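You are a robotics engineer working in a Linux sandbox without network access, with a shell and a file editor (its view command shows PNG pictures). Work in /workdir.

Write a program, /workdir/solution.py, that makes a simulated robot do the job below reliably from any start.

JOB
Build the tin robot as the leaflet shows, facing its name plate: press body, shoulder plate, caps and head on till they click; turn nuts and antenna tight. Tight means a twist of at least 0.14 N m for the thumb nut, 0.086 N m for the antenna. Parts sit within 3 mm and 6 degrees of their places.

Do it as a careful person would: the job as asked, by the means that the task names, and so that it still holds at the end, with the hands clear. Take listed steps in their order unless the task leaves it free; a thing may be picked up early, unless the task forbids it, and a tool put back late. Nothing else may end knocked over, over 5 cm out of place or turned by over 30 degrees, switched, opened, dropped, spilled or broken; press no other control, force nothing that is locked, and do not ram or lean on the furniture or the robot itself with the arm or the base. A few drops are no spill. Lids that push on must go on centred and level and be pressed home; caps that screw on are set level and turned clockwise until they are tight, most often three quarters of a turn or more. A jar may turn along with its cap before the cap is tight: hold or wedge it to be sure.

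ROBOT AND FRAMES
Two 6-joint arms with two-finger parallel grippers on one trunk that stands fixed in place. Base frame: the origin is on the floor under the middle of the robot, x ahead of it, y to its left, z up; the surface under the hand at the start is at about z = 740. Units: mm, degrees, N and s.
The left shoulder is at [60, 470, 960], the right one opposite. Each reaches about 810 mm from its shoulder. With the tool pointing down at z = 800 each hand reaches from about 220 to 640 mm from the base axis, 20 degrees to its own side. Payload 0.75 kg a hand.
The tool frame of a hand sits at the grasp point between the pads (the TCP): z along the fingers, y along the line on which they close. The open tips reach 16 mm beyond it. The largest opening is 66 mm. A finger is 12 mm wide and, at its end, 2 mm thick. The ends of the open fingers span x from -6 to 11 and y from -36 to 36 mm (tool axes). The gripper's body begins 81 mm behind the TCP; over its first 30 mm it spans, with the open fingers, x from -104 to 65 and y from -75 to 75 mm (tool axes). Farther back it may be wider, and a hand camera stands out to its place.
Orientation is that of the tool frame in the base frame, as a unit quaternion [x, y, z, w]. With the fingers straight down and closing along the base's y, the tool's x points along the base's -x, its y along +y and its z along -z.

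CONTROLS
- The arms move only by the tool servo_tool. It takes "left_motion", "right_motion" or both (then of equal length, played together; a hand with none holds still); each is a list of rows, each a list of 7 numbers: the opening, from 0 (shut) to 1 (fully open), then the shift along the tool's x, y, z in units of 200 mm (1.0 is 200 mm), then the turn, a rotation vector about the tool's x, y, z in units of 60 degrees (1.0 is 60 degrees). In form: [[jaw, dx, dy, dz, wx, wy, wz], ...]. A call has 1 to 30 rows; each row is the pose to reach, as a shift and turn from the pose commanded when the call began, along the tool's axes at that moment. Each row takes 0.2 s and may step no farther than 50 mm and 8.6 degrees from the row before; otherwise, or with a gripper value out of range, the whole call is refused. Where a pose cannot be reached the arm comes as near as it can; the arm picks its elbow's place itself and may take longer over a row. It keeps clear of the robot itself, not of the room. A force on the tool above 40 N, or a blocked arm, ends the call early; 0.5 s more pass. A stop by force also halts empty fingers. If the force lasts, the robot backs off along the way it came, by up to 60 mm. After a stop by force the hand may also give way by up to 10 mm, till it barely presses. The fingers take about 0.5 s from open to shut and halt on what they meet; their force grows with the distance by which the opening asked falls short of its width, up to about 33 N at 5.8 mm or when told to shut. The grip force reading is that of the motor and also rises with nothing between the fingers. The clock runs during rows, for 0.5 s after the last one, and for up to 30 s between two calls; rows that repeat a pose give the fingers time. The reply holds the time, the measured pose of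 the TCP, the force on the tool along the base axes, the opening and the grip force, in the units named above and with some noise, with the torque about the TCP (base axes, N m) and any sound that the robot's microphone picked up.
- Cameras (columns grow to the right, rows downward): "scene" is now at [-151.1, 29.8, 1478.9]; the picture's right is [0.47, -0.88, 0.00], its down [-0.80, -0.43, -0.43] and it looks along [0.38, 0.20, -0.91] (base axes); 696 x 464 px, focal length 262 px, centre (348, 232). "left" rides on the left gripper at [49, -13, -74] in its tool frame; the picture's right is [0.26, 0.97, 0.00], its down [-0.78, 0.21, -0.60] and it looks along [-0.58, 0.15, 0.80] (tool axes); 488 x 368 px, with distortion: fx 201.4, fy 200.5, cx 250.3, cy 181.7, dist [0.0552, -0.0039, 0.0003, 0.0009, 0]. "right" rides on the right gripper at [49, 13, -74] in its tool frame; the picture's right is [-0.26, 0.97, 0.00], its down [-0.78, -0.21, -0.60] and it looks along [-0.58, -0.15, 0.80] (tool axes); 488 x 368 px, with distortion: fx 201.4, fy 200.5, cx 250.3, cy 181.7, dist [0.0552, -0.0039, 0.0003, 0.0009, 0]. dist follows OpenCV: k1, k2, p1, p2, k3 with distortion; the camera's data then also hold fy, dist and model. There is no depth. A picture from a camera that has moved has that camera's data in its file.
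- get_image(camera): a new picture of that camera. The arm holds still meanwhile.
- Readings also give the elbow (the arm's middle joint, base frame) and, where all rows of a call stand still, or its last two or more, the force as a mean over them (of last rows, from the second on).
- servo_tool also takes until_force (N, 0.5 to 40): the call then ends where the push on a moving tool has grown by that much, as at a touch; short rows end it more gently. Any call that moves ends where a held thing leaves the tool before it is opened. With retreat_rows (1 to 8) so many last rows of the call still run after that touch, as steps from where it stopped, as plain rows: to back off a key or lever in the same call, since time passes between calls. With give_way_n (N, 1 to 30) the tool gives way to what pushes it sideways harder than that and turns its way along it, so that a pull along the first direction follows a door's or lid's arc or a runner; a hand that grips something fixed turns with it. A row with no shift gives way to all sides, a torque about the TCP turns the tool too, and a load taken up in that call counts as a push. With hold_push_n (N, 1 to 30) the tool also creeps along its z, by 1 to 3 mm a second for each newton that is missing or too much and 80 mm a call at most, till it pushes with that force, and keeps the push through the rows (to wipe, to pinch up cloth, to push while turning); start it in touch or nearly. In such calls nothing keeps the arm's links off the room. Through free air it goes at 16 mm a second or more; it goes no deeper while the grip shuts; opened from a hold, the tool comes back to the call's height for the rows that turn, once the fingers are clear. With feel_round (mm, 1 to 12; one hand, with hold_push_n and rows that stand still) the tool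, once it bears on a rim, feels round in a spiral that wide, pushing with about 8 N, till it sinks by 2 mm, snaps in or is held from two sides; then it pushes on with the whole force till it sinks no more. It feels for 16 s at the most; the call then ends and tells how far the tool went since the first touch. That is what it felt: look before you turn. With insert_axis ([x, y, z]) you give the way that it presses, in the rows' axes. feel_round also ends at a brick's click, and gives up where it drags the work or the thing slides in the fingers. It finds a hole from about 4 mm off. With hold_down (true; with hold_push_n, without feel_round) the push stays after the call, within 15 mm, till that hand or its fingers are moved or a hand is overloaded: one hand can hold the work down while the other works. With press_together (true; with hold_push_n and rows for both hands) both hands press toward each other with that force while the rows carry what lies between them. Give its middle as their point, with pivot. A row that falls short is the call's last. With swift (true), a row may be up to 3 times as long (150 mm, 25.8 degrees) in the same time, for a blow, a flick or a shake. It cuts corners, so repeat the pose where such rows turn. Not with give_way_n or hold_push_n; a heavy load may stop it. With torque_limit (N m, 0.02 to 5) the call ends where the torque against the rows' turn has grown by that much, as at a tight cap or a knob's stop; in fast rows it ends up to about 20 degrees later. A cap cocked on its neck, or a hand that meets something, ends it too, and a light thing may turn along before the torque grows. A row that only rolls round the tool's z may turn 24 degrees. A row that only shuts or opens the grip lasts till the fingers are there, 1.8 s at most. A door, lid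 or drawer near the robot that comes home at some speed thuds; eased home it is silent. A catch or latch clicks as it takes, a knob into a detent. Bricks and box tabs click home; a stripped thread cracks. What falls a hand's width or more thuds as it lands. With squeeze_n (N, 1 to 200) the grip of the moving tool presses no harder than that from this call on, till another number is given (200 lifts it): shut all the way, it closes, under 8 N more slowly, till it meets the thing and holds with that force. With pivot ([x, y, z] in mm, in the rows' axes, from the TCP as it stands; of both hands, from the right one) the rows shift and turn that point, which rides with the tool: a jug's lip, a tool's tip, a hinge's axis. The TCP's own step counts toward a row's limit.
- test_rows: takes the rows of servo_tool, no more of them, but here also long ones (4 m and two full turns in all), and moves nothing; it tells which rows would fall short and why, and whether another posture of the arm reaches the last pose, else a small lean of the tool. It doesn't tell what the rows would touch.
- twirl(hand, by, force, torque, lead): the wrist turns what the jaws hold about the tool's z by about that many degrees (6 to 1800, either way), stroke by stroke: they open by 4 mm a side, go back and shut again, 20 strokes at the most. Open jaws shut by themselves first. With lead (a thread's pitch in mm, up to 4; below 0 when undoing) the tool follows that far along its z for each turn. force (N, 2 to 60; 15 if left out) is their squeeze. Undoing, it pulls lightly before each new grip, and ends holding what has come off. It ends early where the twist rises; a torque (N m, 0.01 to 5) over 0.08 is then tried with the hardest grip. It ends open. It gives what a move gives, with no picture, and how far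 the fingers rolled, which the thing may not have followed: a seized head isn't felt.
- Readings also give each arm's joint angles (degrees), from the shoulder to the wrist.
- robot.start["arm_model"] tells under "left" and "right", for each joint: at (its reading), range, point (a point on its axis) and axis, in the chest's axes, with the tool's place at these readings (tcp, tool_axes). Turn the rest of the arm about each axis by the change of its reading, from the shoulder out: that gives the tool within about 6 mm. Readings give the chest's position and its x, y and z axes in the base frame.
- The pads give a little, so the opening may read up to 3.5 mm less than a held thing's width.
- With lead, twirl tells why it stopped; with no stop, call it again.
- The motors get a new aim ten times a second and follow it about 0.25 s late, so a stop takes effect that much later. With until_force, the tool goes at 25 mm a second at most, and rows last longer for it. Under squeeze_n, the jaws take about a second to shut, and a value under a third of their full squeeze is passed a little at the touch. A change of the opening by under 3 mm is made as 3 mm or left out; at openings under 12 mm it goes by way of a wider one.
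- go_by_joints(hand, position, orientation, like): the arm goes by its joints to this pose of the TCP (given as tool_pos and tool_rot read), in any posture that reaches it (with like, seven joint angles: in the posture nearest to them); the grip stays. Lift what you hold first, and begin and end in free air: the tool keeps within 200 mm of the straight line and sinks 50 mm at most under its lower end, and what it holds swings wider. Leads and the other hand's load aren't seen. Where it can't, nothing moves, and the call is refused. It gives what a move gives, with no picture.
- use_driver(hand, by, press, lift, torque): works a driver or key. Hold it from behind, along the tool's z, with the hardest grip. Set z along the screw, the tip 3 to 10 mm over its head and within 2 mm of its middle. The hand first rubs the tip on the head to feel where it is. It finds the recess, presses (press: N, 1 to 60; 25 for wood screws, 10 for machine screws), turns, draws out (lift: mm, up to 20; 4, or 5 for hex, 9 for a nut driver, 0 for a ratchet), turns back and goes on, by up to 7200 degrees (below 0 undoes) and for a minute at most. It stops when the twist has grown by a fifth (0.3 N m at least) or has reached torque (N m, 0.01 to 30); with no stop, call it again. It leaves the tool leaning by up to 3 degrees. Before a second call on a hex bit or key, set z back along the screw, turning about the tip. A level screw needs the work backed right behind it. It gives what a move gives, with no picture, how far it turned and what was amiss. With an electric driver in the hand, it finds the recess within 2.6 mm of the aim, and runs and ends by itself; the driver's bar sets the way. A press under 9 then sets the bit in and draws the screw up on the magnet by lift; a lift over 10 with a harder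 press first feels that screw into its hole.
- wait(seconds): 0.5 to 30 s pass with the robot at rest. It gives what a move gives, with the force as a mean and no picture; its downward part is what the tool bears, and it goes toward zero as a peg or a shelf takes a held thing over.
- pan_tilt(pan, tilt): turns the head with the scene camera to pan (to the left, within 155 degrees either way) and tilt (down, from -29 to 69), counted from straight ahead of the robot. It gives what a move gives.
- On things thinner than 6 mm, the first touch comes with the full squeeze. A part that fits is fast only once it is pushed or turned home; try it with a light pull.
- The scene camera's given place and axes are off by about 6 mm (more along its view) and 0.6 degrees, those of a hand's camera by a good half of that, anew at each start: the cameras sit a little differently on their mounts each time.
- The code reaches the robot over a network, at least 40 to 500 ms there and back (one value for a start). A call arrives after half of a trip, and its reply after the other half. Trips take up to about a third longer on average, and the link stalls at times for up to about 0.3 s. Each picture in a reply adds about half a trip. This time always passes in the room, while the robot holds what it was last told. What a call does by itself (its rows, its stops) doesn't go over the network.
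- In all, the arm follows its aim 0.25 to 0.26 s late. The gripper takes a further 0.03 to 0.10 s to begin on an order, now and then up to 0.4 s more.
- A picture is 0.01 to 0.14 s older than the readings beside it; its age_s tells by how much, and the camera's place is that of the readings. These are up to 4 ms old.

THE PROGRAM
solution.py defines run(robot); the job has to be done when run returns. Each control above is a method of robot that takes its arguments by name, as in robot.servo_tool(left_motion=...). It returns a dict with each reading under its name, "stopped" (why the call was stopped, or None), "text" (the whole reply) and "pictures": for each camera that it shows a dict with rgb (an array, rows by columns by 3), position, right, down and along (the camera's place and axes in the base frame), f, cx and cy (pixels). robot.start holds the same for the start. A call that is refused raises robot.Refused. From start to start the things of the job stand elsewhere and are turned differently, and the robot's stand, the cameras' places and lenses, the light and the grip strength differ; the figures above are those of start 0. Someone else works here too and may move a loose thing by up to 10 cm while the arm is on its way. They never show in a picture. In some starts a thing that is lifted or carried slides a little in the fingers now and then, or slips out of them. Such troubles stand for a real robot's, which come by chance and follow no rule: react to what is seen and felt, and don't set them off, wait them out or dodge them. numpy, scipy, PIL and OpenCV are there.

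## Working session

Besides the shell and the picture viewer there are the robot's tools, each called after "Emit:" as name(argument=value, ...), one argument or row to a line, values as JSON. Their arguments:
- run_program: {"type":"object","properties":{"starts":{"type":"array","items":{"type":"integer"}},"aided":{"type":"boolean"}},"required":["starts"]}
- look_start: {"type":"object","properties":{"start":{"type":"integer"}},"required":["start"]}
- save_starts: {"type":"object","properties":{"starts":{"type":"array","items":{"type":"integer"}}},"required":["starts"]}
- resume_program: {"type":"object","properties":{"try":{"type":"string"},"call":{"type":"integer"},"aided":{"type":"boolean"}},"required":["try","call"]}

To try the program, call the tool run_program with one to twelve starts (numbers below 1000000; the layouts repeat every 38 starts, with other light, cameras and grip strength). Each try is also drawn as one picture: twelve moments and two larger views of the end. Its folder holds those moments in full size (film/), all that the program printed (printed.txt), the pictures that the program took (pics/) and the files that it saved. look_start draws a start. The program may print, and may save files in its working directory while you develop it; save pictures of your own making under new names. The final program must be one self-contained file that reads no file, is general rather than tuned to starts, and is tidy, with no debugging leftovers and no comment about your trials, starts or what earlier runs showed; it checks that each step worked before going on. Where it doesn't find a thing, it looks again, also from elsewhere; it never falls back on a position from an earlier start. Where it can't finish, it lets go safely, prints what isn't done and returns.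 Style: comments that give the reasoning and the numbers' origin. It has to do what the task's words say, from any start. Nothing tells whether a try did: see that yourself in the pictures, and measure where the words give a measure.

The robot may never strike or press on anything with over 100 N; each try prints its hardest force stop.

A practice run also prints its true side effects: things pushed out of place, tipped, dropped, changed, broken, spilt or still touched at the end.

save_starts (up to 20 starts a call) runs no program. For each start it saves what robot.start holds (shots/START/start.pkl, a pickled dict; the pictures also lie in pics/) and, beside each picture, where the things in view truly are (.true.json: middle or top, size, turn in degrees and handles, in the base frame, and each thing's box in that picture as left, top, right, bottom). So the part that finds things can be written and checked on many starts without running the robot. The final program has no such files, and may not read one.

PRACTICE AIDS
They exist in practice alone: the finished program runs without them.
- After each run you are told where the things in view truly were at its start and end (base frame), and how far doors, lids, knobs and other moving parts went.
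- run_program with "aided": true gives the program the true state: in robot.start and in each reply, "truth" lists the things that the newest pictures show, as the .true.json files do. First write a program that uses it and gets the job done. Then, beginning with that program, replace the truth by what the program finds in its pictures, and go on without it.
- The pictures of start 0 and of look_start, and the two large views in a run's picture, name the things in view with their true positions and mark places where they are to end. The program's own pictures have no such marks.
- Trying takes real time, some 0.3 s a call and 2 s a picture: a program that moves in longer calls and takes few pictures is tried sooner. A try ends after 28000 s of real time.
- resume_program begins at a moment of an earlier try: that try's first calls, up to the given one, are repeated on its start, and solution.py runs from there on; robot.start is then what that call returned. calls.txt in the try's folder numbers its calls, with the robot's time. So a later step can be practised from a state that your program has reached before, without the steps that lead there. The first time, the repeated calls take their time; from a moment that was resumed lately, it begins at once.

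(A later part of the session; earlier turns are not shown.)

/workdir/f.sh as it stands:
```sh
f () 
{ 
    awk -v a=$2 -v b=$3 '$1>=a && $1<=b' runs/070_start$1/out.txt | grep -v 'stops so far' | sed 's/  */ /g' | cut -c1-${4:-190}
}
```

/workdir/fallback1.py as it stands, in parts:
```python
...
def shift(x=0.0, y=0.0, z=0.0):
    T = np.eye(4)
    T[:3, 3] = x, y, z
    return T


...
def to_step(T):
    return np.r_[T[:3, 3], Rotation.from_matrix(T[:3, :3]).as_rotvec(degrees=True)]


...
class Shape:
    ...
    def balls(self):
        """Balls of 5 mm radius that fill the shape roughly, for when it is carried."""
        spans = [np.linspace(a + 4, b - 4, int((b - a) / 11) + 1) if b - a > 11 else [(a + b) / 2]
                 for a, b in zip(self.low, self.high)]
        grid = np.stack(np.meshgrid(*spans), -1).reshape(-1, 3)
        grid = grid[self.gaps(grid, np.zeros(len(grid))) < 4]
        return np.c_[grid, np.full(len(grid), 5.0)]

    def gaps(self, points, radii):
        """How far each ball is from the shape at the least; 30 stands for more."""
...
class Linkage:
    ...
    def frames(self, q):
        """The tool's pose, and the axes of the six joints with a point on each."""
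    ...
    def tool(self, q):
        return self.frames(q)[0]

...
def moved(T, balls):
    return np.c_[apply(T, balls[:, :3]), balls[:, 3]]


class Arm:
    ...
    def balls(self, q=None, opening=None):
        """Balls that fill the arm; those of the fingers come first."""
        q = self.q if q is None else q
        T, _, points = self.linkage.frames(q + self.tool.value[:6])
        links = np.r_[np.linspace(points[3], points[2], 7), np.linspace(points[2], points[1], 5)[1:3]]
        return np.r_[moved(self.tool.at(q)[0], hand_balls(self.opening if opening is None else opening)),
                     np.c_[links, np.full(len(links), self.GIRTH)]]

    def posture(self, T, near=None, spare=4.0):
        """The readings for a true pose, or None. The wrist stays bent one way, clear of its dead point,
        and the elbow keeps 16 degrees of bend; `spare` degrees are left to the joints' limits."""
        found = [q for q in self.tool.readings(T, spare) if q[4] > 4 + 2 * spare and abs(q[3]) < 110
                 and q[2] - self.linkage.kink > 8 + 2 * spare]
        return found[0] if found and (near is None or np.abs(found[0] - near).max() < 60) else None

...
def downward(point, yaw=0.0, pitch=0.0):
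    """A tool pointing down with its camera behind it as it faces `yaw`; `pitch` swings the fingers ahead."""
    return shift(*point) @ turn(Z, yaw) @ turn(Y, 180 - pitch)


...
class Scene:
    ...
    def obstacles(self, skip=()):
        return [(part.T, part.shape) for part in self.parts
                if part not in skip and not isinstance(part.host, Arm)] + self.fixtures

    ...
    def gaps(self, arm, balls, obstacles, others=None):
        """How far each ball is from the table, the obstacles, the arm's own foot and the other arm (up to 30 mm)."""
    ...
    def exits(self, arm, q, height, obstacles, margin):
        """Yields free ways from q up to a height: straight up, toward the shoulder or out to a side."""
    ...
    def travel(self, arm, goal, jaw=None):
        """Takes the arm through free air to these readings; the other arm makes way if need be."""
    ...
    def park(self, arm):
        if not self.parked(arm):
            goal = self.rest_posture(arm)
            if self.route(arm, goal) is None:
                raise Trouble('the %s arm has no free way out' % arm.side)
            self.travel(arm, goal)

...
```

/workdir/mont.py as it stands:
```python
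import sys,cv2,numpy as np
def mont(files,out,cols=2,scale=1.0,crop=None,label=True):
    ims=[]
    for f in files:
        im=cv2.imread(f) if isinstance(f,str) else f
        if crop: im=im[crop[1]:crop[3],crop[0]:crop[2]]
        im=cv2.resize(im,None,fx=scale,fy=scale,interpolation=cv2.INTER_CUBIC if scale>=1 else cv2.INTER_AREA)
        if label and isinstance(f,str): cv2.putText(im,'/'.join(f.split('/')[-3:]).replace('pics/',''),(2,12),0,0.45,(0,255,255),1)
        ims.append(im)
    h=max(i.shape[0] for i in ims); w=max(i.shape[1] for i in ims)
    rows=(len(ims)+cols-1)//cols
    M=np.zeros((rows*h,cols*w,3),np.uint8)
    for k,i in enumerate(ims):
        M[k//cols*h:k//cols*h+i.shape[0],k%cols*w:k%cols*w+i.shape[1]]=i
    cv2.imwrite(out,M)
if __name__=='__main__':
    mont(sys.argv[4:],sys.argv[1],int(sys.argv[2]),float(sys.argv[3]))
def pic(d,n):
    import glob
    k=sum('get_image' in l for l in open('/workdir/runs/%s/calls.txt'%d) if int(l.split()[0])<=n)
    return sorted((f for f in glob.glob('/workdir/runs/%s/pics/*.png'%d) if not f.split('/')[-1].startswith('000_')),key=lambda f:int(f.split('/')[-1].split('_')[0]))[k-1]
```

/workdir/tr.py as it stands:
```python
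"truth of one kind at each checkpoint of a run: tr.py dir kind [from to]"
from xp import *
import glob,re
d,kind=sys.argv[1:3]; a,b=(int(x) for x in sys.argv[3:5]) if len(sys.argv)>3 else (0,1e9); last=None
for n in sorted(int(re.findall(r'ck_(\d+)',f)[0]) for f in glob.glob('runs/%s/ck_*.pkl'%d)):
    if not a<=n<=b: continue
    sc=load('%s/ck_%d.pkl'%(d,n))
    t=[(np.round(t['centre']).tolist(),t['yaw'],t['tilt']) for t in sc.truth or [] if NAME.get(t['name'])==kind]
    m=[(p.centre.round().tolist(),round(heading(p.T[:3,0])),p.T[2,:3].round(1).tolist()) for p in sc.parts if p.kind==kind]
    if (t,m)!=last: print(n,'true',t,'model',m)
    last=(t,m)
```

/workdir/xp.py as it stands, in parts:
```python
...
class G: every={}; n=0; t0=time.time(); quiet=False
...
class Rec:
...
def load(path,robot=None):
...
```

```bash
cd /workdir; . ./f.sh; f 126 660 760 200 | head -120; python tr.py 070_start126 arm 0 800 | cut -c1-330; python -c "
from mont import *
mont(['runs/070_start126/ov_0677r.jpg','runs/070_start126/ov_0695r.jpg'],'v/a.png',2,0.8)"
```

```text
663 fit l stand 0.78/74 foot 0.63/80 foot 0.55/50 leg 0.00/0 leg 0.69/7 hip 0.75/33 nut 0.00/0 nut 0.00/0 body 0.80/34 motor 0.00/0 key 0.00/0 panel 0.00/0 shoulder 0.65/160 arm 0.74/67 jump 2.1
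667 lead [ 692.19 -253.41 752. ] 1 0 ['arm']
669 CHECKPOINT view real 1784
669 blob 1656 [ 666. -262.] arm z- -32 g1456 q0.53 l125 | arm z+ 147 g1318 q0.48 l-125 | arm z- 147 g610 q0.22 l-833
669 fit r arm 0.53/61 jump 0.2
669 blob 696 [ 656. -279.] 
669 blob 208 [ 688. -226.] 
671 CHECKPOINT view real 1788
671 fit r antenna 0.38/7 ring 0.71/81 cap 0.86/15 jump 1.4
671 blob 815 [ 680. -261.] arm z- -30 g588 q0.51 l429 | arm z- 149 g177 q0.15 l-429
671 fit r arm 0.55/38 jump 0.2
671 blob 421 [ 672. -277.] 
671 blob 47 [ 709. -209.] 
673 CHECKPOINT view real 1795
673 fit r ring 0.66/60 cap 0.86/20 jump 2.8
673 blob 1370 [ 688. -249.] arm z- -32 g1057 q0.59 l41 | arm z+ 147 g1015 q0.57 l-41 | arm z- 147 g536 q0.30 l-635
673 fit r arm 0.74/45 jump 0.1
673 found arm [ 691.82 -251.36 747.9 ] [-0. 0. -1.] -33.02
673 lead [ 691.82 -251.36 747.9 ] 0 1 []
675 CHECKPOINT view real 1803
675 fit r arm 0.53/44 antenna 0.71/39 cap 0.85/20 cap 0.00/0 jump 5.0
675 move arm right [0. 0. 8.5] 180 130 0 [ 691.64 -248.88 748.03] [374.29 33.93 813.27]
677 fit r arm 0.45/48 jump 4.3
677 fit r antenna 0.63/71 cap 0.85/40 cap 0.85/14 jump 5.5
677 blob 1480 [ 675. -272.] arm z- -29 g1197 q0.71 l788 | arm z- 150 g218 q0.14 l-788
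677 fit r arm 0.56/41 jump 0.4
677 blob 1030 [ 669. -282.] 
677 CHECKPOINT TROUBLE the arm is not where it was real 1806
682 fit l stand 0.75/73 foot 0.65/77 foot 0.58/46 leg 0.00/0 leg 0.63/7 hip 0.75/31 nut 0.00/0 nut 0.00/0 body 0.77/29 motor 0.00/0 key 0.00/0 panel 0.00/0 shoulder 0.65/162 arm 0.75/66 jump 1.5
686 lead [ 691.93 -253.55 752. ] 1 0 ['arm']
688 CHECKPOINT view real 1819
688 blob 1209 [ 682. -257.] arm z- -30 g1109 q0.61 l78 | arm z+ 149 g1022 q0.56 l-78 | arm z- 149 g507 q0.27 l-562
688 fit r arm 0.57/45 jump 0.2
688 blob 490 [ 671. -276.] 
688 blob 159 [ 705. -219.] 
690 CHECKPOINT view real 1822
690 fit r antenna 0.58/22 ring 0.65/62 cap 0.85/20 cap 0.00/0 jump 1.8
690 blob 917 [ 678. -264.] arm z- -27 g789 q0.59 l486 | arm z- 152 g288 q0.22 l-486
690 fit r arm 0.61/42 jump 0.3
690 found arm [ 688.57 -247.11 747.9 ] [-0. 0. -1.] -29.28
690 lead [ 688.57 -247.11 747.9 ] 0 1 []
692 CHECKPOINT view real 1824
692 fit r arm 0.57/46 antenna 0.71/42 cap 0.85/21 cap 0.00/0 jump 3.5
692 move arm right [ 0. -30. 8.] 180 130 0 [ 688.53 -246.42 747.9 ] [374.29 33.93 813.27]
695 fit r arm 0.33/70 jump 3.1
695 fit r antenna 0.73/45 cap 0.84/55 cap 0.85/34 jump 4.8
695 blob 2949 [ 674. -274.] 
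695 blob 2145 [ 670. -281.] 
695 CHECKPOINT TROUBLE the arm is not where it was real 1828
700 fit l stand 0.78/73 foot 0.64/79 foot 0.62/45 leg 0.00/0 leg 0.66/7 hip 0.73/33 nut 0.00/0 nut 0.00/0 body 0.79/29 motor 0.00/0 key 0.00/0 panel 0.00/0 shoulder 0.65/164 arm 0.75/67 jump 1.4
704 lead [ 692.19 -253.41 752. ] 1 0 ['arm']
706 CHECKPOINT view real 1842
706 blob 1226 [ 684. -257.] arm z- -30 g1128 q0.62 l75 | arm z+ 149 g1049 q0.58 l-75 | arm z- 149 g515 q0.28 l-567
706 fit r arm 0.64/46 jump 0.2
706 found arm [ 689.92 -248.23 747.9 ] [ 0. -0. -1.] -30.39
706 lead [ 689.92 -248.23 747.9 ] 0 1 []
708 CHECKPOINT view real 1845
708 fit r arm 0.62/45 antenna 0.69/42 cap 0.86/21 cap 0.00/0 jump 3.1
708 move arm right [0. 0. 8.5] 180 130 0 [ 689.73 -247. 747.94] [374.29 33.93 813.27]
710 fit r arm 0.42/46 jump 5.4
710 fit r antenna 0.62/75 cap 0.83/38 cap 0.79/10 jump 5.5
710 blob 1447 [ 676. -271.] 
710 blob 1009 [ 670. -281.] 
710 CHECKPOINT TROUBLE the arm is not where it was real 1848
716 fit l stand 0.78/71 foot 0.64/81 foot 0.58/45 leg 0.00/0 leg 0.75/8 hip 0.70/35 nut 0.00/0 nut 0.00/0 body 0.79/30 motor 0.00/0 key 0.00/0 panel 0.00/0 shoulder 0.65/170 arm 0.74/67 jump 1.2
720 lead [ 691.93 -253.55 752. ] 1 0 ['arm']
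722 CHECKPOINT view real 1861
722 blob 1593 [ 666. -262.] arm z- -32 g1401 q0.53 l120 | arm z+ 147 g1270 q0.48 l-120 | arm z- 147 g571 q0.21 l-792
722 fit r arm 0.53/58 jump 0.2
722 blob 668 [ 656. -279.] 
722 blob 206 [ 688. -226.] 
724 CHECKPOINT view real 1864
724 fit r antenna 0.53/12 ring 0.72/74 cap 0.85/20 jump 1.8
724 blob 830 [ 678. -264.] arm z- -26 g669 q0.56 l434 | arm z- 153 g228 q0.19 l-434
724 fit r arm 0.57/37 jump 0.5
724 blob 426 [ 670. -278.] 
724 blob 52 [ 707. -211.] 
726 CHECKPOINT view real 1872
726 fit r cap 0.86/17 jump 1.5
726 blob 1340 [ 688. -249.] arm z- -32 g1058 q0.59 l43 | arm z+ 147 g1020 q0.57 l-43 | arm z- 147 g530 q0.29 l-628
726 fit r arm 0.74/45 jump 0.1
726 found arm [ 691. -251.05 747.9 ] [-0. -0. -1.] -32.67
726 lead [ 691. -251.05 747.9 ] 0 1 []
729 CHECKPOINT view real 1879
729 jump 9.19 ['arm', 'antenna', 'cap', 'cap']
729 fit r arm 0.36/41 antenna 0.48/35 cap 0.28/20 cap 0.00/0 jump 3.8
729 phantom arm [ 691.05 -251.02 747.9 ]
729 blob 982 [ 696. -250.] arm z- -30 g818 q0.67 l458 | arm z- 149 g327 q0.27 l-458
729 fit r arm 0.61/39 jump 0.2
729 found arm [ 706.25 -233.68 747.9 ] [ 0. -0. -1.] -31.18
729 lead [ 706.25 -233.68 747.9 ] 0 2 []
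731 CHECKPOINT view real 1883
731 fit r arm 0.23/35 antenna 0.44/37 cap 0.86/19 jump 5.5
731 phantom arm [ 707. -233.13 747.9 ]
731 blob 938 [ 680. -259.] arm z- -25 g794 q0.63 l490 | arm z- 154 g287 q0.24 l-490
731 fit r arm 0.59/38 jump 0.1
731 blob 524 [ 525. -255.] ring z+ 0 g772 q0.86 l99
731 blob 516 [ 672. -273.] arm z- -29 g821 q0.68 l472 | arm z- 150 g312 q0.27 l-472
731 fit r arm 0.60/39 jump 0.3
731 blob 47 [ 710. -199.] 
733 CHECKPOINT view real 1894
733 blob 1355 [ 688. -247.] arm z- -32 g1078 q0.59 l42 | arm z+ 148 g1014 q0.56 l-42 | arm z- 147 g531 q0.29 l-626
733 fit r arm 0.70/46 jump 0.2
733 found arm [ 691.43 -248.61 747.89] [ 0. -0. -1.] -31.67
733 shove right [ 691.43 -248.61 747.89] [ 15. -25.98 0. ] [[ 0.37 687.3 ]
735 CHECKPOINT TROUBLE no hand can get at the arm real 1901
740 fit l stand 0.75/70 foot 0.63/79 foot 0.63/45 leg 0.00/0 leg 0.67/7 hip 0.73/33 nut 0.00/0 nut 0.00/0 body 0.79/29 motor 0.00/0 key 0.00/0 panel 0.00/0 shoulder 0.63/168 arm 0.75/67 jump 1.3
744 lead [ 585.7 -168.01 752. ] 2 0 ['arm']
746 CHECKPOINT view real 1915
746 jump 7.75 ['antenna', 'cap', 'cap']
746 fit r antenna 0.65/56 cap 0.85/20 cap 0.85/20 jump 1.9
746 blob 572 [ 694. -302.] arm z- -45 g637 q0.49 l157 | arm z- -85 g431 q0.38 l-157 | arm z- 134 g356 q0.28 l-386
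746 lead [ 719.11 -286.13 752. ] 1 0 ['arm']
748 CHECKPOINT view real 1918
748 blob 1698 [ 707. -293.] arm z- -46 g1665 q0.76 l932 | arm z- 133 g712 q0.33 l-932
748 fit r arm 0.78/61 jump 0.2
748 found arm [ 720.63 -282.65 747.9 ] [-0. 0. -1.] -46.56
748 lead [ 720.63 -282.65 747.9 ] 0 1 []
750 CHECKPOINT view real 1923
750 fit r arm 0.82/42 antenna 0.70/36 ring 0.59/77 cap 0.86/17 jump 2.3
8 true [([611.0, -18.0, 748.0], -166.0, 0), ([681.0, -218.0, 748.0], 136.0, 0)] model []
18 true [([611.0, -18.0, 748.0], -166.0, 0), ([681.0, -218.0, 748.0], 136.0, 0)] model [([621.0, -19.0, 748.0], -165, [-0.0, -0.0, 1.0])]
20 true [([611.0, -18.0, 748.0], -166.0, 0), ([681.0, -218.0, 748.0], 136.0, 0)] model [([624.0, -12.0, 748.0], -165, [0.0, -0.0, 1.0])]
22 true [([611.0, -18.0, 748.0], -166.0, 0), ([681.0, -218.0, 748.0], 136.0, 0)] model [([624.0, -11.0, 748.0], -165, [0.0, -0.0, 1.0])]
24 true [([611.0, -18.0, 748.0], -166.0, 0), ([681.0, -218.0, 748.0], 136.0, 0)] model [([623.0, -11.0, 748.0], -165, [0.0, -0.0, 1.0])]
29 true [([611.0, -18.0, 748.0], -166.0, 0), ([681.0, -218.0, 748.0], 136.0, 0)] model [([623.0, -12.0, 748.0], -165, [0.0, -0.0, 1.0])]
37 true [([611.0, -18.0, 748.0], -166.0, 0), ([681.0, -218.0, 748.0], 136.0, 0)] model [([624.0, -14.0, 748.0], -165, [0.0, -0.0, 1.0])]
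39 true [([611.0, -18.0, 748.0], -166.0, 0), ([681.0, -218.0, 748.0], 136.0, 0)] model [([621.0, -14.0, 748.0], -165, [0.0, -0.0, 1.0])]
41 true [([611.0, -18.0, 748.0], -166.0, 0), ([681.0, -218.0, 748.0], 136.0, 0)] model [([621.0, -14.0, 748.0], -165, [0.0, -0.0, 1.0]), ([692.0, -213.0, 748.0], 137, [0.0, 0.0, 1.0])]
43 true [([611.0, -18.0, 748.0], -166.0, 0), ([681.0, -218.0, 748.0], 136.0, 0)] model [([619.0, -16.0, 748.0], -165, [0.0, -0.0, 1.0]), ([689.0, -211.0, 748.0], 137, [0.0, 0.0, 1.0])]
45 true [([611.0, -18.0, 748.0], -166.0, 0), ([681.0, -218.0, 748.0], 136.0, 0)] model [([620.0, -15.0, 748.0], -165, [-0.0, -0.0, 1.0]), ([689.0, -213.0, 748.0], 136, [0.0, 0.0, 1.0])]
47 true [([611.0, -18.0, 748.0], -166.0, 0), ([681.0, -218.0, 748.0], 136.0, 0)] model [([622.0, -14.0, 748.0], -165, [-0.0, -0.0, 1.0]), ([693.0, -214.0, 748.0], 136, [-0.0, 0.0, 1.0])]
50 true [([611.0, -18.0, 748.0], -166.0, 0), ([681.0, -218.0, 748.0], 136.0, 0)] model [([623.0, -14.0, 748.0], -165, [-0.0, -0.0, 1.0]), ([693.0, -214.0, 748.0], 136, [-0.0, 0.0, 1.0])]
52 true [([611.0, -18.0, 748.0], -166.0, 0), ([681.0, -218.0, 748.0], 136.0, 0)] model [([622.0, -14.0, 748.0], -165, [-0.0, -0.0, 1.0]), ([693.0, -214.0, 748.0], 136, [-0.0, 0.0, 1.0])]
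111 true [([611.0, -18.0, 748.0], -166.0, 0), ([681.0, -218.0, 748.0], 136.0, 0)] model [([622.0, -14.0, 748.0], -165, [-0.0, -0.0, 1.0]), ([692.0, -214.0, 748.0], 136, [-0.0, 0.0, 1.0])]
166 true [([611.0, -18.0, 748.0], -166.0, 0), ([681.0, -218.0, 748.0], 136.0, 0)] model [([622.0, -14.0, 748.0], -165, [-0.0, -0.0, 1.0]), ([693.0, -214.0, 748.0], 136, [-0.0, 0.0, 1.0])]
190 true [([611.0, -18.0, 748.0], -166.0, 0), ([681.0, -218.0, 748.0], 136.0, 0)] model [([622.0, -14.0, 748.0], -165, [-0.0, -0.0, 1.0]), ([692.0, -214.0, 748.0], 136, [-0.0, 0.0, 1.0])]
209 true [([611.0, -18.0, 748.0], -166.0, 0), ([681.0, -218.0, 748.0], 136.0, 0)] model [([621.0, -14.0, 748.0], -165, [-0.0, -0.0, 1.0]), ([692.0, -214.0, 748.0], 136, [-0.0, 0.0, 1.0])]
352 true [([611.0, -18.0, 748.0], -166.0, 0), ([681.0, -218.0, 748.0], 136.0, 0)] model [([622.0, -14.0, 748.0], -165, [-0.0, -0.0, 1.0]), ([692.0, -214.0, 748.0], 136, [-0.0, 0.0, 1.0])]
417 true [([611.0, -18.0, 748.0], -166.0, 0), ([681.0, -218.0, 748.0], 136.0, 0)] model [([622.0, -14.0, 748.0], -165, [-0.0, -0.0, 1.0]), ([692.0, -213.0, 748.0], 136, [-0.0, 0.0, 1.0])]
438 true [([611.0, -18.0, 748.0], -166.0, 0), ([681.0, -218.0, 748.0], 136.0, 0)] model [([621.0, -14.0, 748.0], -165, [-0.0, -0.0, 1.0]), ([690.0, -214.0, 748.0], 136, [-0.0, 0.0, 1.0])]
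553 true [([611.0, -18.0, 748.0], -166.0, 0), ([681.0, -218.0, 748.0], 136.0, 0)] model [([621.0, -14.0, 748.0], -165, [-0.0, -0.0, 1.0]), ([691.0, -214.0, 748.0], 136, [-0.0, 0.0, 1.0])]
624 true [([346.0, 34.0, 748.0], -105.0, 0), ([681.0, -218.0, 748.0], 136.0, 0)] model [([691.0, -214.0, 748.0], 136, [-0.0, 0.0, 1.0])]
631 true [([347.0, 32.0, 782.0], -106.0, 1), ([681.0, -218.0, 748.0], 136.0, 0)] model [([358.0, 35.0, 782.0], -105, [-0.0, -0.0, 1.0]), ([691.0, -214.0, 748.0], 136, [-0.0, 0.0, 1.0])]
647 true [([305.0, 236.0, 909.0], -56.0, 1), ([681.0, -218.0, 748.0], 136.0, 0)] model [([315.0, 241.0, 909.0], -56, [-0.0, 0.0, 1.0]), ([691.0, -214.0, 748.0], 136, [-0.0, 0.0, 1.0])]
657 true [([305.0, 236.0, 909.0], -56.0, 1), ([678.0, -253.0, 753.0], -120.0, 90)] model [([315.0, 241.0, 909.0], -56, [-0.0, 0.0, 1.0]), ([699.0, -207.0, 816.0], 135, [-0.0, -0.0, 1.0])]
669 true [([305.0, 236.0, 909.0], -56.0, 1), ([678.0, -253.0, 753.0], -120.0, 90)] model [([315.0, 240.0, 909.0], -56, [-0.0, 0.0, 1.0])]
675 true [([305.0, 236.0, 909.0], -56.0, 1), ([678.0, -253.0, 753.0], -120.0, 90)] model [([315.0, 240.0, 909.0], -56, [-0.0, 0.0, 1.0]), ([692.0, -251.0, 748.0], -33, [-0.0, 0.0, -1.0])]
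677 true [([305.0, 236.0, 909.0], -56.0, 1), ([678.0, -253.0, 753.0], -120.0, 90)] model [([315.0, 239.0, 909.0], -56, [-0.0, 0.0, 1.0])]
692 true [([305.0, 236.0, 909.0], -56.0, 1), ([678.0, -253.0, 753.0], -120.0, 90)] model [([315.0, 239.0, 909.0], -56, [-0.0, 0.0, 1.0]), ([689.0, -247.0, 748.0], -29, [-0.0, 0.0, -1.0])]
695 true [([305.0, 236.0, 909.0], -56.0, 1), ([678.0, -253.0, 753.0], -120.0, 90)] model [([315.0, 239.0, 909.0], -56, [-0.0, 0.0, 1.0])]
706 true [([305.0, 236.0, 909.0], -56.0, 1), ([678.0, -253.0, 753.0], -120.0, 90)] model [([314.0, 239.0, 909.0], -56, [-0.0, 0.0, 1.0])]
708 true [([305.0, 236.0, 909.0], -56.0, 1), ([678.0, -253.0, 753.0], -120.0, 90)] model [([314.0, 239.0, 909.0], -56, [-0.0, 0.0, 1.0]), ([690.0, -248.0, 748.0], -30, [0.0, -0.0, -1.0])]
710 true [([305.0, 236.0, 909.0], -56.0, 1), ([678.0, -253.0, 753.0], -120.0, 90)] model [([314.0, 239.0, 909.0], -56, [-0.0, 0.0, 1.0])]
729 true [([305.0, 236.0, 909.0], -56.0, 1), ([678.0, -253.0, 753.0], -120.0, 90)] model [([314.0, 239.0, 909.0], -56, [-0.0, 0.0, 1.0]), ([691.0, -251.0, 748.0], -33, [-0.0, -0.0, -1.0])]
731 true [([305.0, 236.0, 909.0], -56.0, 1), ([678.0, -253.0, 753.0], -120.0, 90)] model [([314.0, 239.0, 909.0], -56, [-0.0, 0.0, 1.0]), ([706.0, -234.0, 748.0], -31, [0.0, -0.0, -1.0])]
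733 true [([305.0, 236.0, 909.0], -56.0, 1), ([678.0, -253.0, 753.0], -120.0, 90)] model [([314.0, 239.0, 909.0], -56, [-0.0, 0.0, 1.0])]
735 true [([305.0, 236.0, 909.0], -56.0, 1), ([711.0, -288.0, 748.0], -47.0, 180)] model [([314.0, 239.0, 909.0], -56, [-0.0, 0.0, 1.0])]
746 true [([305.0, 236.0, 909.0], -56.0, 1), ([711.0, -288.0, 748.0], -47.0, 180)] model [([315.0, 239.0, 909.0], -56, [-0.0, 0.0, 1.0])]
750 true [([305.0, 236.0, 909.0], -56.0, 1), ([711.0, -288.0, 748.0], -47.0, 180)] model [([315.0, 239.0, 909.0], -56, [-0.0, 0.0, 1.0]), ([721.0, -283.0, 748.0], -47, [-0.0, 0.0, -1.0])]
764 true [([305.0, 236.0, 909.0], -56.0, 1), ([375.0, 13.0, 748.0], -146.0, 0)] model [([315.0, 239.0, 909.0], -56, [-0.0, 0.0, 1.0])]
771 true [([305.0, 236.0, 909.0], -56.0, 1), ([374.0, 13.0, 783.0], -147.0, 0)] model [([315.0, 240.0, 909.0], -56, [-0.0, 0.0, 1.0]), ([385.0, 15.0, 782.0], -145, [0.0, -0.0, 1.0])]
791 true [([305.0, 236.0, 909.0], -56.0, 1), ([360.0, 150.0, 909.0], -57.0, 1)] model [([315.0, 240.0, 909.0], -56, [-0.0, 0.0, 1.0]), ([372.0, 155.0, 909.0], -57, [0.0, 0.0, 1.0])]
```

View /workdir/v/a.png

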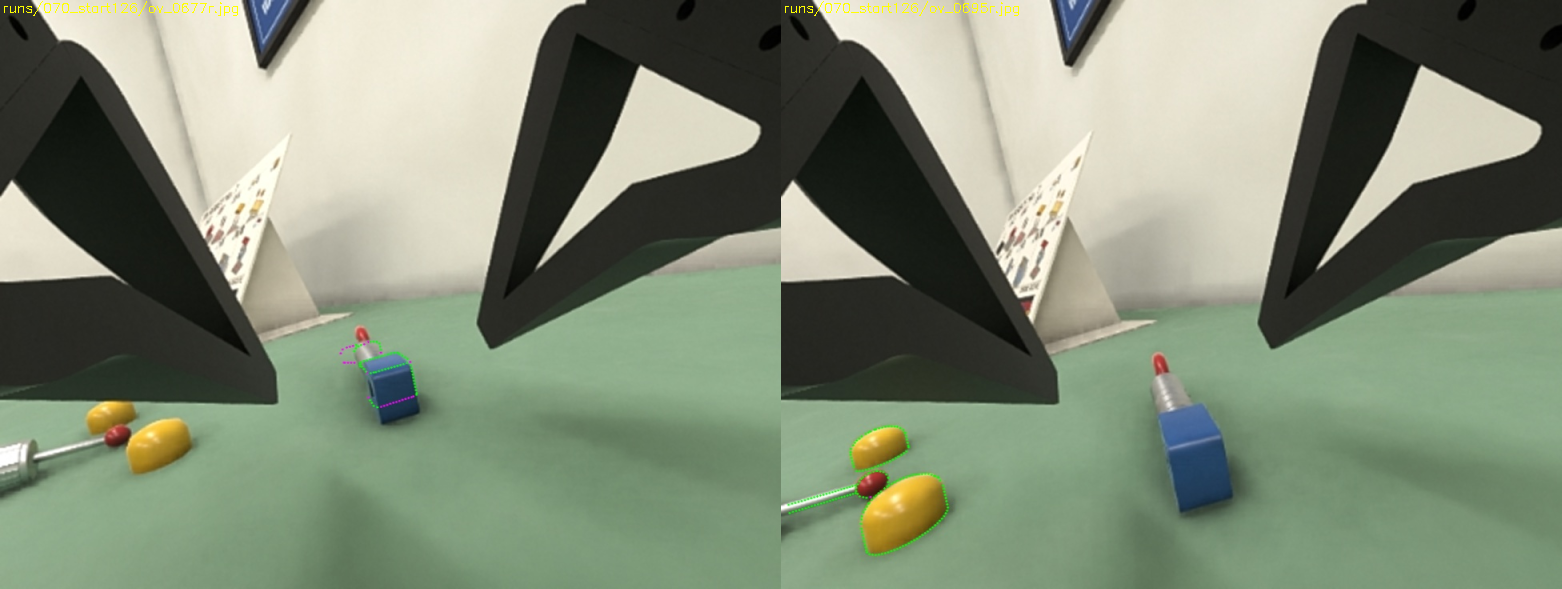

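```bash
cd /workdir; . ./f.sh; for s in 126 145; do echo == $s; n=$(grep -m1 'TROUBLE.*can not be set down' runs/070_start$s/out.txt | cut -d' ' -f1); f $s $((n-14)) $((n+3)) 200 | grep -v ' blob '| head -40; done; echo == 3010;  n=$(grep -m1 'TROUBLE.*no free way' runs/070_start3010/out.txt | cut -d' ' -f1); f 3010 $((n-6)) $((n+12)) 200 | grep -v ' blob '| head -30; echo == 139; n=$(grep -m1 'TROUBLE.*out of reach' runs/070_start139/out.txt | cut -d' ' -f1); f 139 $((n-6)) $((n+25)) 420 | grep -v ' blob '| head -50
```

```text
== 126
873 fit lr cap 0.84/60 shoulder 0.74/301 stand 0.66/43 body 0.84/72 motor 0.00/0 key 0.71/42 panel 0.00/0 arm 0.67/75 jump 2.2
873 placed cap 0.84 0.69 [-0.99 0.59 0. 0.01 0.06 -0.13]
874 CHECKPOINT done cap real 2168
874 truth [[-50.2, 6.1, 177.2, -0.0, -0.0, -126.0], [52.2, 5.8, 177.2, 0.0, 0.0, 149.0]]
875 move ring right [0. 0. 6.] 120 0 0 [ 521.02 -261.2 745.3 ] [365. 45. 740.]
879 fit r ring 0.72/88 jump 0.8
880 grasp miss [ 1.98 0.04 0.91 -0.04 -0.11 0.21] [0.9 0.1 2.3] [ 0.16 0. -0.23 0.05 0.07 0.04]
883 fit r ring 0.65/100 jump 1.4
883 in hand [ 1.4 0.94 0.67 -0.63 1.46 0.1 ] 28.60
883 CHECKPOINT TROUBLE the ring can not be set down as it is held real 2180
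884 CHECKPOINT TROUBLE the ring can not be set down as it is held real 2181
885 CHECKPOINT TROUBLE the ring can not be set down as it is held real 2182
886 CHECKPOINT TROUBLE the ring can not be set down as it is held real 2183
== 145
675 fit lr motor 0.60/141 body 0.69/237 stand 0.80/77 leg 0.69/18 leg 0.68/30 hip 0.81/70 nut 0.00/0 nut 0.00/0 jump 1.3
675 fit lr motor 0.60/147 body 0.68/237 stand 0.80/77 leg 0.69/18 leg 0.68/30 hip 0.81/70 nut 0.00/0 nut 0.00/0 jump 2.2
675 fit lr motor 0.61/136 body 0.68/237 stand 0.80/77 leg 0.70/18 leg 0.67/30 hip 0.81/70 nut 0.00/0 nut 0.00/0 jump 2.4
675 fit lr motor 0.38/145 body 0.65/247 stand 0.80/77 leg 0.69/18 leg 0.67/30 hip 0.81/70 nut 0.00/0 nut 0.00/0 jump 2.2
675 fit lr motor 0.46/160 body 0.69/235 stand 0.80/77 leg 0.69/18 leg 0.68/29 hip 0.81/70 nut 0.00/0 nut 0.00/0 jump 2.9
675 fit lr motor 0.60/143 body 0.69/237 stand 0.80/77 leg 0.69/18 leg 0.67/30 hip 0.81/70 nut 0.00/0 nut 0.00/0 jump 2.3
675 fit lr motor 0.58/174 body 0.68/240 stand 0.80/77 leg 0.69/18 leg 0.67/30 hip 0.81/70 nut 0.00/0 nut 0.00/0 jump 2.8
675 fit lr motor 0.58/172 body 0.68/239 stand 0.80/77 leg 0.69/18 leg 0.66/30 hip 0.81/70 nut 0.00/0 nut 0.00/0 jump 3.0
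675 fit lr motor 0.34/169 body 0.64/250 stand 0.80/77 leg 0.69/18 leg 0.66/30 hip 0.81/70 nut 0.00/0 nut 0.00/0 jump 3.8
675 fit lr motor 0.51/173 body 0.68/237 stand 0.80/77 leg 0.69/18 leg 0.68/30 hip 0.81/70 nut 0.00/0 nut 0.00/0 jump 3.9
675 fit lr motor 0.59/173 body 0.68/238 stand 0.80/77 leg 0.69/18 leg 0.65/30 hip 0.81/70 nut 0.00/0 nut 0.00/0 jump 2.7
675 fit lr motor 0.61/138 body 0.68/237 stand 0.80/77 leg 0.69/18 leg 0.67/30 hip 0.81/70 nut 0.00/0 nut 0.00/0 jump 3.0
675 fit lr motor 0.61/134 body 0.69/237 stand 0.80/77 leg 0.70/18 leg 0.68/30 hip 0.81/70 nut 0.00/0 nut 0.00/0 jump 3.0
675 fit lr motor 0.39/142 body 0.65/246 stand 0.80/77 leg 0.69/18 leg 0.66/30 hip 0.81/70 nut 0.00/0 nut 0.00/0 jump 2.0
675 fit lr motor 0.61/140 body 0.68/237 stand 0.80/77 leg 0.69/18 leg 0.68/30 hip 0.81/70 nut 0.00/0 nut 0.00/0 jump 4.3
675 fit lr motor 0.61/137 body 0.69/237 stand 0.80/77 leg 0.70/18 leg 0.67/30 hip 0.81/70 nut 0.00/0 nut 0.00/0 jump 3.0
675 in hand [-0.3 19.13 11.23 44.51 0.17 0.89] 35.30
675 lined up 50.43 [ 1.55 -0.01 0. 0.28 -0.26 -0.21] [0.32 0.41 0.27 0.7 0.53 0.36]
676 peck depth 4.1 push 1.3 [ 0.46 -0.13 0. -0.21 -0.2 -0.24] [0. 0. 0.]
677 slid 20.40 33.76 [ 1.3 -2.89 0. -0.78 -0.96 -0.37] 14.00
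678 tuck 29.56 [ 6.84 -1.8 0. 6.36 -6.23 0.38] [-0.4 0.4 14.9]
679 tuck 15.66 [ -0.84 -10.19 0. -1.06 0.02 -1.05] [-16.9 6.4 9.9]
680 tuck 13.55 [ 1.61 -6.62 0. 5.91 -4.01 -1.04] [-1. -0.3 4.1]
681 tuck 10.14 [ 0.38 -7.6 0. -0.54 -0.13 -0.41] [-12.7 1.5 1.9]
682 slid -1.50 10.18 [ 0.57 -7.38 0. -0.86 -0.11 -0.89] 12.71
683 slid -6.00 10.20 [ 0.59 -7.59 0. -0.97 -0.09 -0.89] 20.51
685 fit lr motor 0.65/141 body 0.76/305 stand 0.78/80 leg 0.63/13 leg 0.62/35 hip 0.78/72 nut 0.00/0 nut 0.00/0 jump 8.6
685 in hand [-0.44 22.16 19.97 64.43 0.76 0.69] 35.70
685 in place 14.14 [ 0.56 -0.65 0. 18.88 0.18 -0.84]
687 CHECKPOINT TROUBLE the motor can not go on as it is held real 1972
689 CHECKPOINT TROUBLE the motor can not be set down as it is held real 1977
690 CHECKPOINT TROUBLE the motor can not be set down as it is held real 1978
691 CHECKPOINT TROUBLE the motor can not be set down as it is held real 1979
692 CHECKPOINT TROUBLE the motor can not be set down as it is held real 1980
== 3010
954 fit l head 0.81/158 jump 1.1
955 grasp miss [-0.53 -1.15 0.11 0.45 -0.09 -0.04] [-1.7 3.6 4.1] [ 0.38 -0.03 0.13 0.12 -0.23 0.17]
958 fit l head 0.75/173 jump 0.9
958 in hand [-0.05 0.13 0.72 -1.24 0.14 0.73] 52.80
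958 CHECKPOINT TROUBLE no free way was found for the left arm real 2473
959 CHECKPOINT TROUBLE no free way was found for the left arm real 2494
960 CHECKPOINT TROUBLE no free way was found for the left arm real 2515
961 CHECKPOINT TROUBLE no free way was found for the left arm real 2537
962 CHECKPOINT TROUBLE no free way was found for the left arm real 2558
963 CHECKPOINT TROUBLE no free way was found for the left arm real 2579
964 CHECKPOINT TROUBLE no free way was found for the left arm real 2600
965 CHECKPOINT TROUBLE no free way was found for the left arm real 2621
966 CHECKPOINT TROUBLE no free way was found for the left arm real 2642
970 fit l head 0.78/158 jump 0.7
970 in hand [ 0.03 0.42 0.84 -0.69 -0. 0.74] 52.80
== 139
495 fit lr body 0.75/295 hip 0.72/59 stand 0.74/142 foot 0.72/76 foot 0.74/137 leg 0.65/35 leg 0.64/46 nut 0.00/0 nut 0.00/0 jump 1.4
495 placed body 0.75 0.17 [ 0.17 0.24 0. 0.11 -0.21 -0.01]
496 CHECKPOINT done body real 1495
496 truth [[0.7, 6.3, 83.0, 0.0, 0.0, 180.0]]
497 move motor left [ 0. 0. 30.] 180 0 0 [221.65 342.95 757.09] False
500 fit l motor 0.77/95 jump 0.8
501 >> servo_tool left hand out of reach, approached as far as the arm can: row 8 (row 8: the arm would meet the robot's body; short by 6.0 mm and 0.0 degrees)
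501 CHECKPOINT TROUBLE the left arm was stopped: left hand out of reach, approached as far as the arm can real 1505
507 fit l stand 0.67/73 foot 0.78/114 foot 0.79/67 leg 0.47/10 leg 0.00/0 hip 0.80/70 nut 0.00/0 nut 0.00/0 body 0.80/148 jump 1.5
508 move motor left [ 0. 0. 30.] 180 0 0 [222.03 343.19 757.11] False
510 fit l motor 0.78/96 jump 0.4
511 >> servo_tool left hand out of reach, approached as far as the arm can: row 8 (row 8: the arm would meet the robot's body; short by 5.0 mm and 0.0 degrees)
511 CHECKPOINT TROUBLE the left arm was stopped: left hand out of reach, approached as far as the arm can real 1518
517 fit l stand 0.62/76 foot 0.78/115 foot 0.77/68 leg 0.61/18 leg 0.00/0 hip 0.79/69 nut 0.00/0 nut 0.00/0 body 0.79/149 jump 0.9
518 move motor left [ 0. 0. 30.] 180 0 0 [222.19 343.13 757.12] False
520 fit l motor 0.77/95 jump 0.4
521 >> servo_tool left hand out of reach, approached as far as the arm can: row 8 (row 8: the arm would meet the robot's body; short by 5.0 mm and 0.0 degrees)
521 CHECKPOINT TROUBLE the left arm was stopped: left hand out of reach, approached as far as the arm can real 1531
```

```bash
cd /workdir; cat > t.py <<'E'
from xp import *
G.quiet=True
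for d,n in (('070_start126',883),('070_start3010',958),('070_start139',501),('070_start145',689)):
    sc=load('%s/ck_%d.pkl'%(d,n))
    for a in sc.arms:
        if a.held or n==501 and a is sc.left:
            print(d,a.side,a.q,a.T[:3,3],a.T[:3,2],a.T[:3,0],a.tool.value[:18], a.opening,a.jaw)
            b=a.balls(); g=sc.gaps(a,b,sc.obstacles()); k=g.argmin(); print(' min gap',g[k],k,b[k]); g=DECK.gaps(b[:,:3],b[:,3]); k=g.argmin(); print(' deck',g[k],k,b[k])
            T,ax,pt=a.linkage.frames(a.q); print(' read',T[:3,3],pt[2],pt[3])
            if a.held:
                ld=moved(a.T,sc.load(a)); print(' load gap',sc.gaps(a,ld,sc.obstacles()).min(), a.held.kind)
                obs=sc.obstacles()
                for h in (815,860,910,970,1040,1120): print(h,[len(list(islice(sc.exits(a,a.q,h,obs,m),3))) for m in (15,7)])
E
python t.py; . ./f.sh; f 3010 945 957 | grep -v blob
```

```text
070_start126 right [25.22 42.42 78.65 -2.57 61.76 -7.26] [ 520.22 -259.33  786.97] [-0.  0. -1.] [-0.87 -0.49  0.  ] [-0.1   0.27 -0.31  2.41 -2.87  2.3   1.44  0.09  0.88  0.27  0.22 -0.48 -0.46 -0.18 -0.98 -0.09  0.04  0.04] 28.6 0
 min gap 30.0 0 [ 513.05 -245.54  771.84    1.06]
 deck 30.0 0 [ 513.05 -245.54  771.84    1.06]
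 read [ 509.9  -266.87  787.15] [ 282.88 -365.04 1141.33] [ 515.37 -255.56  986.5 ]
 load gap 29.45371786154874 ring
815 [3, 3]
860 [3, 3]
910 [3, 3]
970 [3, 3]
1040 [3, 3]
1120 [3, 3]
070_start3010 left [ 47.63  29.04 120.03  96.    28.97  42.5 ] [305.22  72.15 795.14] [ 0.01 -0.71 -0.71] [-0.01 -0.71  0.71] [-0.65  0.12 -0.28  3.81  0.11  2.14  1.97  1.26 -0.59 -0.19  0.03  0.18 -0.57  0.01  0.03  0.01 -0.31 -0.04] 52.8 0
 min gap 1.2069186869376658 65 [359.18 130.81 877.17  24.  ]
 deck 30.0 0 [277.8   61.89 783.58   1.06]
 read [292.41  72.43 791.33] [ 193.24  323.94 1193.32] [297.13 210.04 936.03]
 load gap 30.0 head
815 [2, 2]
860 [0, 0]
910 [0, 0]
970 [0, 0]
1040 [0, 0]
1120 [0, 0]
070_start139 left [ 37.63   0.7  152.35   0.56  26.38  53.23] [223.86 343.65 792.19] [ 0. -0. -1.] [-0.98 -0.21 -0.  ] [ 0.05 -0.02 -0.04 -0.43  0.51 -3.64  5.43 -4.12 -0.08  0.06 -0.01 -0.04 -0.56  0.   -0.24  0.08 -0.06  0.06] 57.5 57.2
 min gap 11.501407570486347 2 [210.13 371.27 776.89   1.06]
 deck 12.41176978027547 26 [201.99 387.1  844.03  11.63]
 read [218.8 346.5 792.1] [ 110.06  431.41 1259.26] [217.75 348.4  991.84]
070_start145 left [ 21.84  39.79  64.41  36.62 104.45  53.86] [427.32 194.6  938.1 ] [-0.6  -0.37 -0.71] [-0.62 -0.35  0.71] [ 0.27  0.15  0.34 -0.31 -1.21 -2.03  0.12 -0.48  1.    0.05 -0.3  -0.14 -0.35  0.16  0.08 -0.17 -0.22  0.04] 35.7 0
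 min gap 30.0 0 [408.85 205.51 926.58   1.06]
 deck 30.0 0 [408.85 205.51 926.58   1.06]
 read [427.5 198.4 940.5] [ 280.65  381.57 1152.38] [ 550.65  273.35 1078.77]
 load gap 13.88808413628809 motor
815 [1, 3]
860 [1, 3]
910 [1, 3]
970 [3, 3]
1040 [3, 3]
1120 [3, 3]
946 fit r head 0.81/162 jump 1.4
946 in hand [ 1.71 -0.27 0.44 -0.31 0.31 0.73] 37.00
947 set down miss [ 2.34 -1.1 -1.23 0.41 0.11 -0.11] [ -3.4 -10.2 6. ]
949 move head left [ 0. 0. 20.3] 0 -45 0 [302.42 73.72 760.8 ] [335. 45. 740.]
954 fit l head 0.81/158 jump 1.1
955 grasp miss [-0.53 -1.15 0.11 0.45 -0.09 -0.04] [-1.7 3.6 4.1] [ 0.38 -0.03 0.13 0.12 -0.23 0.17]
```

```bash
cd /workdir; cat runs/06[0-9]_*/printed.txt runs/070_*/printed.txt | grep Trouble | sed 's/[0-9.]\+/N/g' | sed -E 's/(foot|leg|hip|nut|body|motor|key|panel|shoulder|cap|ring|head|crown|antenna)/PART/' | cut -c1-110| sort | uniq -c | sort -rn | head -40; ls -d runs/06[0-9]_* runs/070_* | wc -l; grep -h "would meet" runs/0[567]*/out.txt | sed 's/.*(row/(row/' | sed 's/[0-9.]\+/N/g' | cut -c1-120 | sort | uniq -c;  grep -l "would meet" runs/0[567]*/out.txt; . ./f.sh; f 139 520 640 230 | grep -E 'move|shove|TROUBLE|found|>>' | cut -c1-210
```

```text
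     34 Trouble: the PART can not be set down as it is heldN
     29 Trouble: the stand is not where it wasN
     26 Trouble: no hand can get at the PARTN
     17 Trouble: the left arm was stopped: stopped in row N (left hand): the force on the tool passed its limit at N N
     17 Trouble: the PART is not where it wasN
     15 Trouble: the left arm was stopped: stopped in row N (left hand): the held thing left the tool; the commanded p
     15 Trouble: the PART was not foundN
     14 Trouble: the PART does not clickN
     12 Trouble: the fingers met something on the way to the PARTN
     12 Trouble: no free way was found for the left armN
      9 Trouble: the fingers shut to N mm on the PARTN
      9 Trouble: the PART does not get tightN
      8 Trouble: the left arm was stopped: left hand out of reach, approached as far as the arm canN
      8 Trouble: the arm was not foundN
      6 Trouble: the right arm was stopped: stopped in row N (right hand): the held thing left the tool; the commanded
      5 Trouble: the PART can not go on as it is heldN
      4 Trouble: the PART is not seen in the fingersN
      3 Trouble: the arm is not where it wasN
      3 Trouble: the PART stops N mm short of its placeN
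      3 Trouble: the PART does not take holdN
      3 Trouble: the PART does not go inN
      3 Trouble: not foundN
      2 Trouble: the right arm was stopped: stopped in row N (left hand): the held thing left the tool; the commanded 
      2 Trouble: the arm does not go inN
      2 Trouble: the PART does not take the threadN
      2 Trouble: a straight move is out of reach of the left armN
      1 devNTrouble: it failed N times over
      1 Trouble: the left arm was stopped: stopped in row N (right hand): the force on the tool passed its limit at N 
      1 Trouble: the PART was not seen again after it was set downN
      1 Trouble: the PART could not be brought to handN
      1 Trouble: no hand can get at the armN
      1 Trouble: go_by_joints was refused: it found no way there; nothing movedN
      1     raise Trouble('it failed %d times over' % selfNTRIES)
74
      3 (row N: the arm would meet the other arm; short by N mm and N degrees)
      8 (row N: the arm would meet the robot's body; short by N mm and N degrees)
runs/056_start13/out.txt
runs/070_start139/out.txt
521 >> servo_tool left hand out of reach, approached as far as the arm can: row 8 (row 8: the arm would meet the robot's body; short by 5.0 mm and 0.0 degrees)
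521 CHECKPOINT TROUBLE the left arm was stopped: left hand out of reach, approached as far as the arm can real 1531
528 shove left [222.28 343.26 757.13] [25.98 15. 0. ] [[ -0.56 233.69]
529 >> servo_tool left hand out of reach, approached as far as the arm can: row 11 (row 11: the arm would meet the robot's body; short by 6.0 mm and 5.0 degrees)
529 CHECKPOINT TROUBLE the left arm was stopped: left hand out of reach, approached as far as the arm can real 1542
541 found motor [222.17 342.68 757.1 ] [0. 0. 1.] -78.82
543 shove left [222.19 342.82 757.1 ] [25.98 15. 0. ] [[ -0.56 233.59]
544 >> servo_tool left hand out of reach, approached as far as the arm can: row 4 (row 4: the arm would meet the robot's body; short by 6.0 mm and 3.0 degrees)
544 CHECKPOINT TROUBLE the left arm was stopped: left hand out of reach, approached as far as the arm can real 1565
556 found motor [222.04 342.84 757.1 ] [-0. -0. 1.] -78.70
558 shove left [221.95 342.95 757.1 ] [ 25.98 -15. 0. ] [[ -0.72 231.69]
559 >> servo_tool left hand out of reach, approached as far as the arm can: row 15 (row 15: the arm would meet the robot's body; short by 2.0 mm and 4.0 degrees)
559 CHECKPOINT TROUBLE the left arm was stopped: left hand out of reach, approached as far as the arm can real 1590
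572 found motor [222.11 342.76 757.1 ] [-0. 0. 1.] -78.35
574 shove left [222.11 342.88 757.1 ] [25.98 15. 0. ] [[ -0.56 233.52]
575 >> servo_tool left hand out of reach, approached as far as the arm can: row 4 (row 4: the arm would meet the robot's body; short by 6.0 mm and 3.0 degrees)
575 CHECKPOINT TROUBLE the left arm was stopped: left hand out of reach, approached as far as the arm can real 1617
587 found motor [222.1 342.86 757.1 ] [ 0. -0. 1.] -78.57
589 shove left [222.14 342.83 757.1 ] [25.98 15. 0. ] [[ -0.56 233.55]
590 >> servo_tool left hand out of reach, approached as far as the arm can: row 4 (row 4: the arm would meet the robot's body; short by 7.0 mm and 3.0 degrees)
590 CHECKPOINT TROUBLE the left arm was stopped: left hand out of reach, approached as far as the arm can real 1642
602 found motor [222.21 342.79 757.1 ] [-0. 0. 1.] -78.56
604 shove left [222.07 342.71 757.1 ] [ 15. -25.98 0. ] [[ -0.51 229.17]
606 CHECKPOINT TROUBLE no hand can get at the motor real 1672
```

```bash
cd /workdir; cat > solution.py <<'E'
import sys; sys.path.insert(0,'/workdir')
from xp import *
def run(robot):
    sc=Job(Rec(robot)); a=sc.left; rng=np.random.default_rng(0); out=[]
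    sc.park(sc.right); sc.travel(a,a.posture(downward([330,250,950],-30)),66)
    S=inv(a.linkage.tool(a.aim))
    while len(out)<400:
        T=downward([rng.uniform(195,280),rng.uniform(50,330),rng.uniform(758,810)],rng.uniform(-180,180),rng.uniform(-50,50))
        q=a.posture(T); top=a.posture(shift(60,0,90)@T)
        if q is None or top is None: continue
        op=rng.choice([10,35,66]); b=a.balls(q,op); g=DECK.gaps(b[:,:3],b[:,3])
        if not 0<g.min()<28: continue
        rows=[np.r_[op/66,to_step(S@a.linkage.tool(p))/np.repeat([200,60],3)].tolist() for p in (top,q)]
        try: t=robot.test_rows(left_motion=rows)['text']
        except robot.Refused as e: continue
        out.append((q,op,T,g,t))
    pickle.dump(out,open('deck.pkl','wb')); print(out[0][-1],out[1][-1],out[2][-1])
    robot.pan_tilt(pan=150,tilt=-25)
E
```

```text
(no output)
```

Emit:
run_program(
  starts=[139],
  aided=true,
)

```text
start 139: the program ran to its end; ended at 188 s after 405 calls; force stops 0; side effects: none; picture: runs/071_start139/film.png
truly, at the start (base frame, mm): robot stand middle [414.0, -50.0, 790.0], turned -90.0 degrees; robot foot middle [597.0, 232.0, 748.0], turned 99.0 degrees; robot leg middle [301.0, 195.0, 763.0], turned 65.0 degrees; robot foot middle [253.0, -86.0, 748.0], turned -35.0 degrees; robot leg middle [528.0, -100.0, 763.0], turned 54.0 degrees; hip plate middle [303.0, 80.0, 745.0], turned 95.0 degrees; spring motor middle [218.0, 347.0, 757.0], turned -78.0 degrees; chest panel middle [491.0, 260.0, 761.0], turned -85.0 degrees; winding key middle [498.0, 186.0, 763.0], turned -85.0 degrees; robot arm middle [537.0, -279.0, 748.0], turned -2.0 degrees; robot arm middle [362.0, -575.0, 748.0], turned 33.0 degrees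; neck ring middle [324.0, -88.0, 745.0], turned 65.0 degrees; crown disc middle [435.0, -282.0, 745.0], turned 175.0 degrees; thumb nut middle [421.0, 149.0, 747.0], turned -126.0 degrees; thumb nut middle [493.0, -175.0, 747.0], turned -146.0 degrees; robot body middle [400.0, 297.0, 768.0], turned -177.0 degrees
truly, at the end (base frame, mm): robot stand middle [414.0, -50.0, 790.0], turned -90.0 degrees; robot foot middle [597.0, 232.0, 748.0], turned 99.0 degrees; robot leg middle [301.0, 195.0, 763.0], turned 65.0 degrees; hip plate middle [303.0, 80.0, 745.0], turned 95.0 degrees; spring motor middle [218.0, 347.0, 757.0], turned -78.0 degrees; chest panel middle [491.0, 260.0, 761.0], turned -85.0 degrees; winding key middle [498.0, 186.0, 763.0], turned -85.0 degrees; robot arm middle [537.0, -279.0, 748.0], turned -2.0 degrees; robot arm middle [362.0, -575.0, 748.0], turned 33.0 degrees; neck ring middle [324.0, -88.0, 745.0], turned 65.0 degrees; crown disc middle [435.0, -282.0, 745.0], turned 175.0 degrees; thumb nut middle [421.0, 149.0, 747.0], turned -126.0 degrees; thumb nut middle [493.0, -175.0, 747.0], turned -146.0 degrees; robot body middle [400.0, 297.0, 768.0], turned -177.0 degrees; shoulder plate middle [318.0, -216.0, 758.0], turned 153.0 degrees; shoulder cap middle [379.0, -365.0, 747.0], turned 126.0 degrees
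every row is in reach every row is in reach every row is in reach
```

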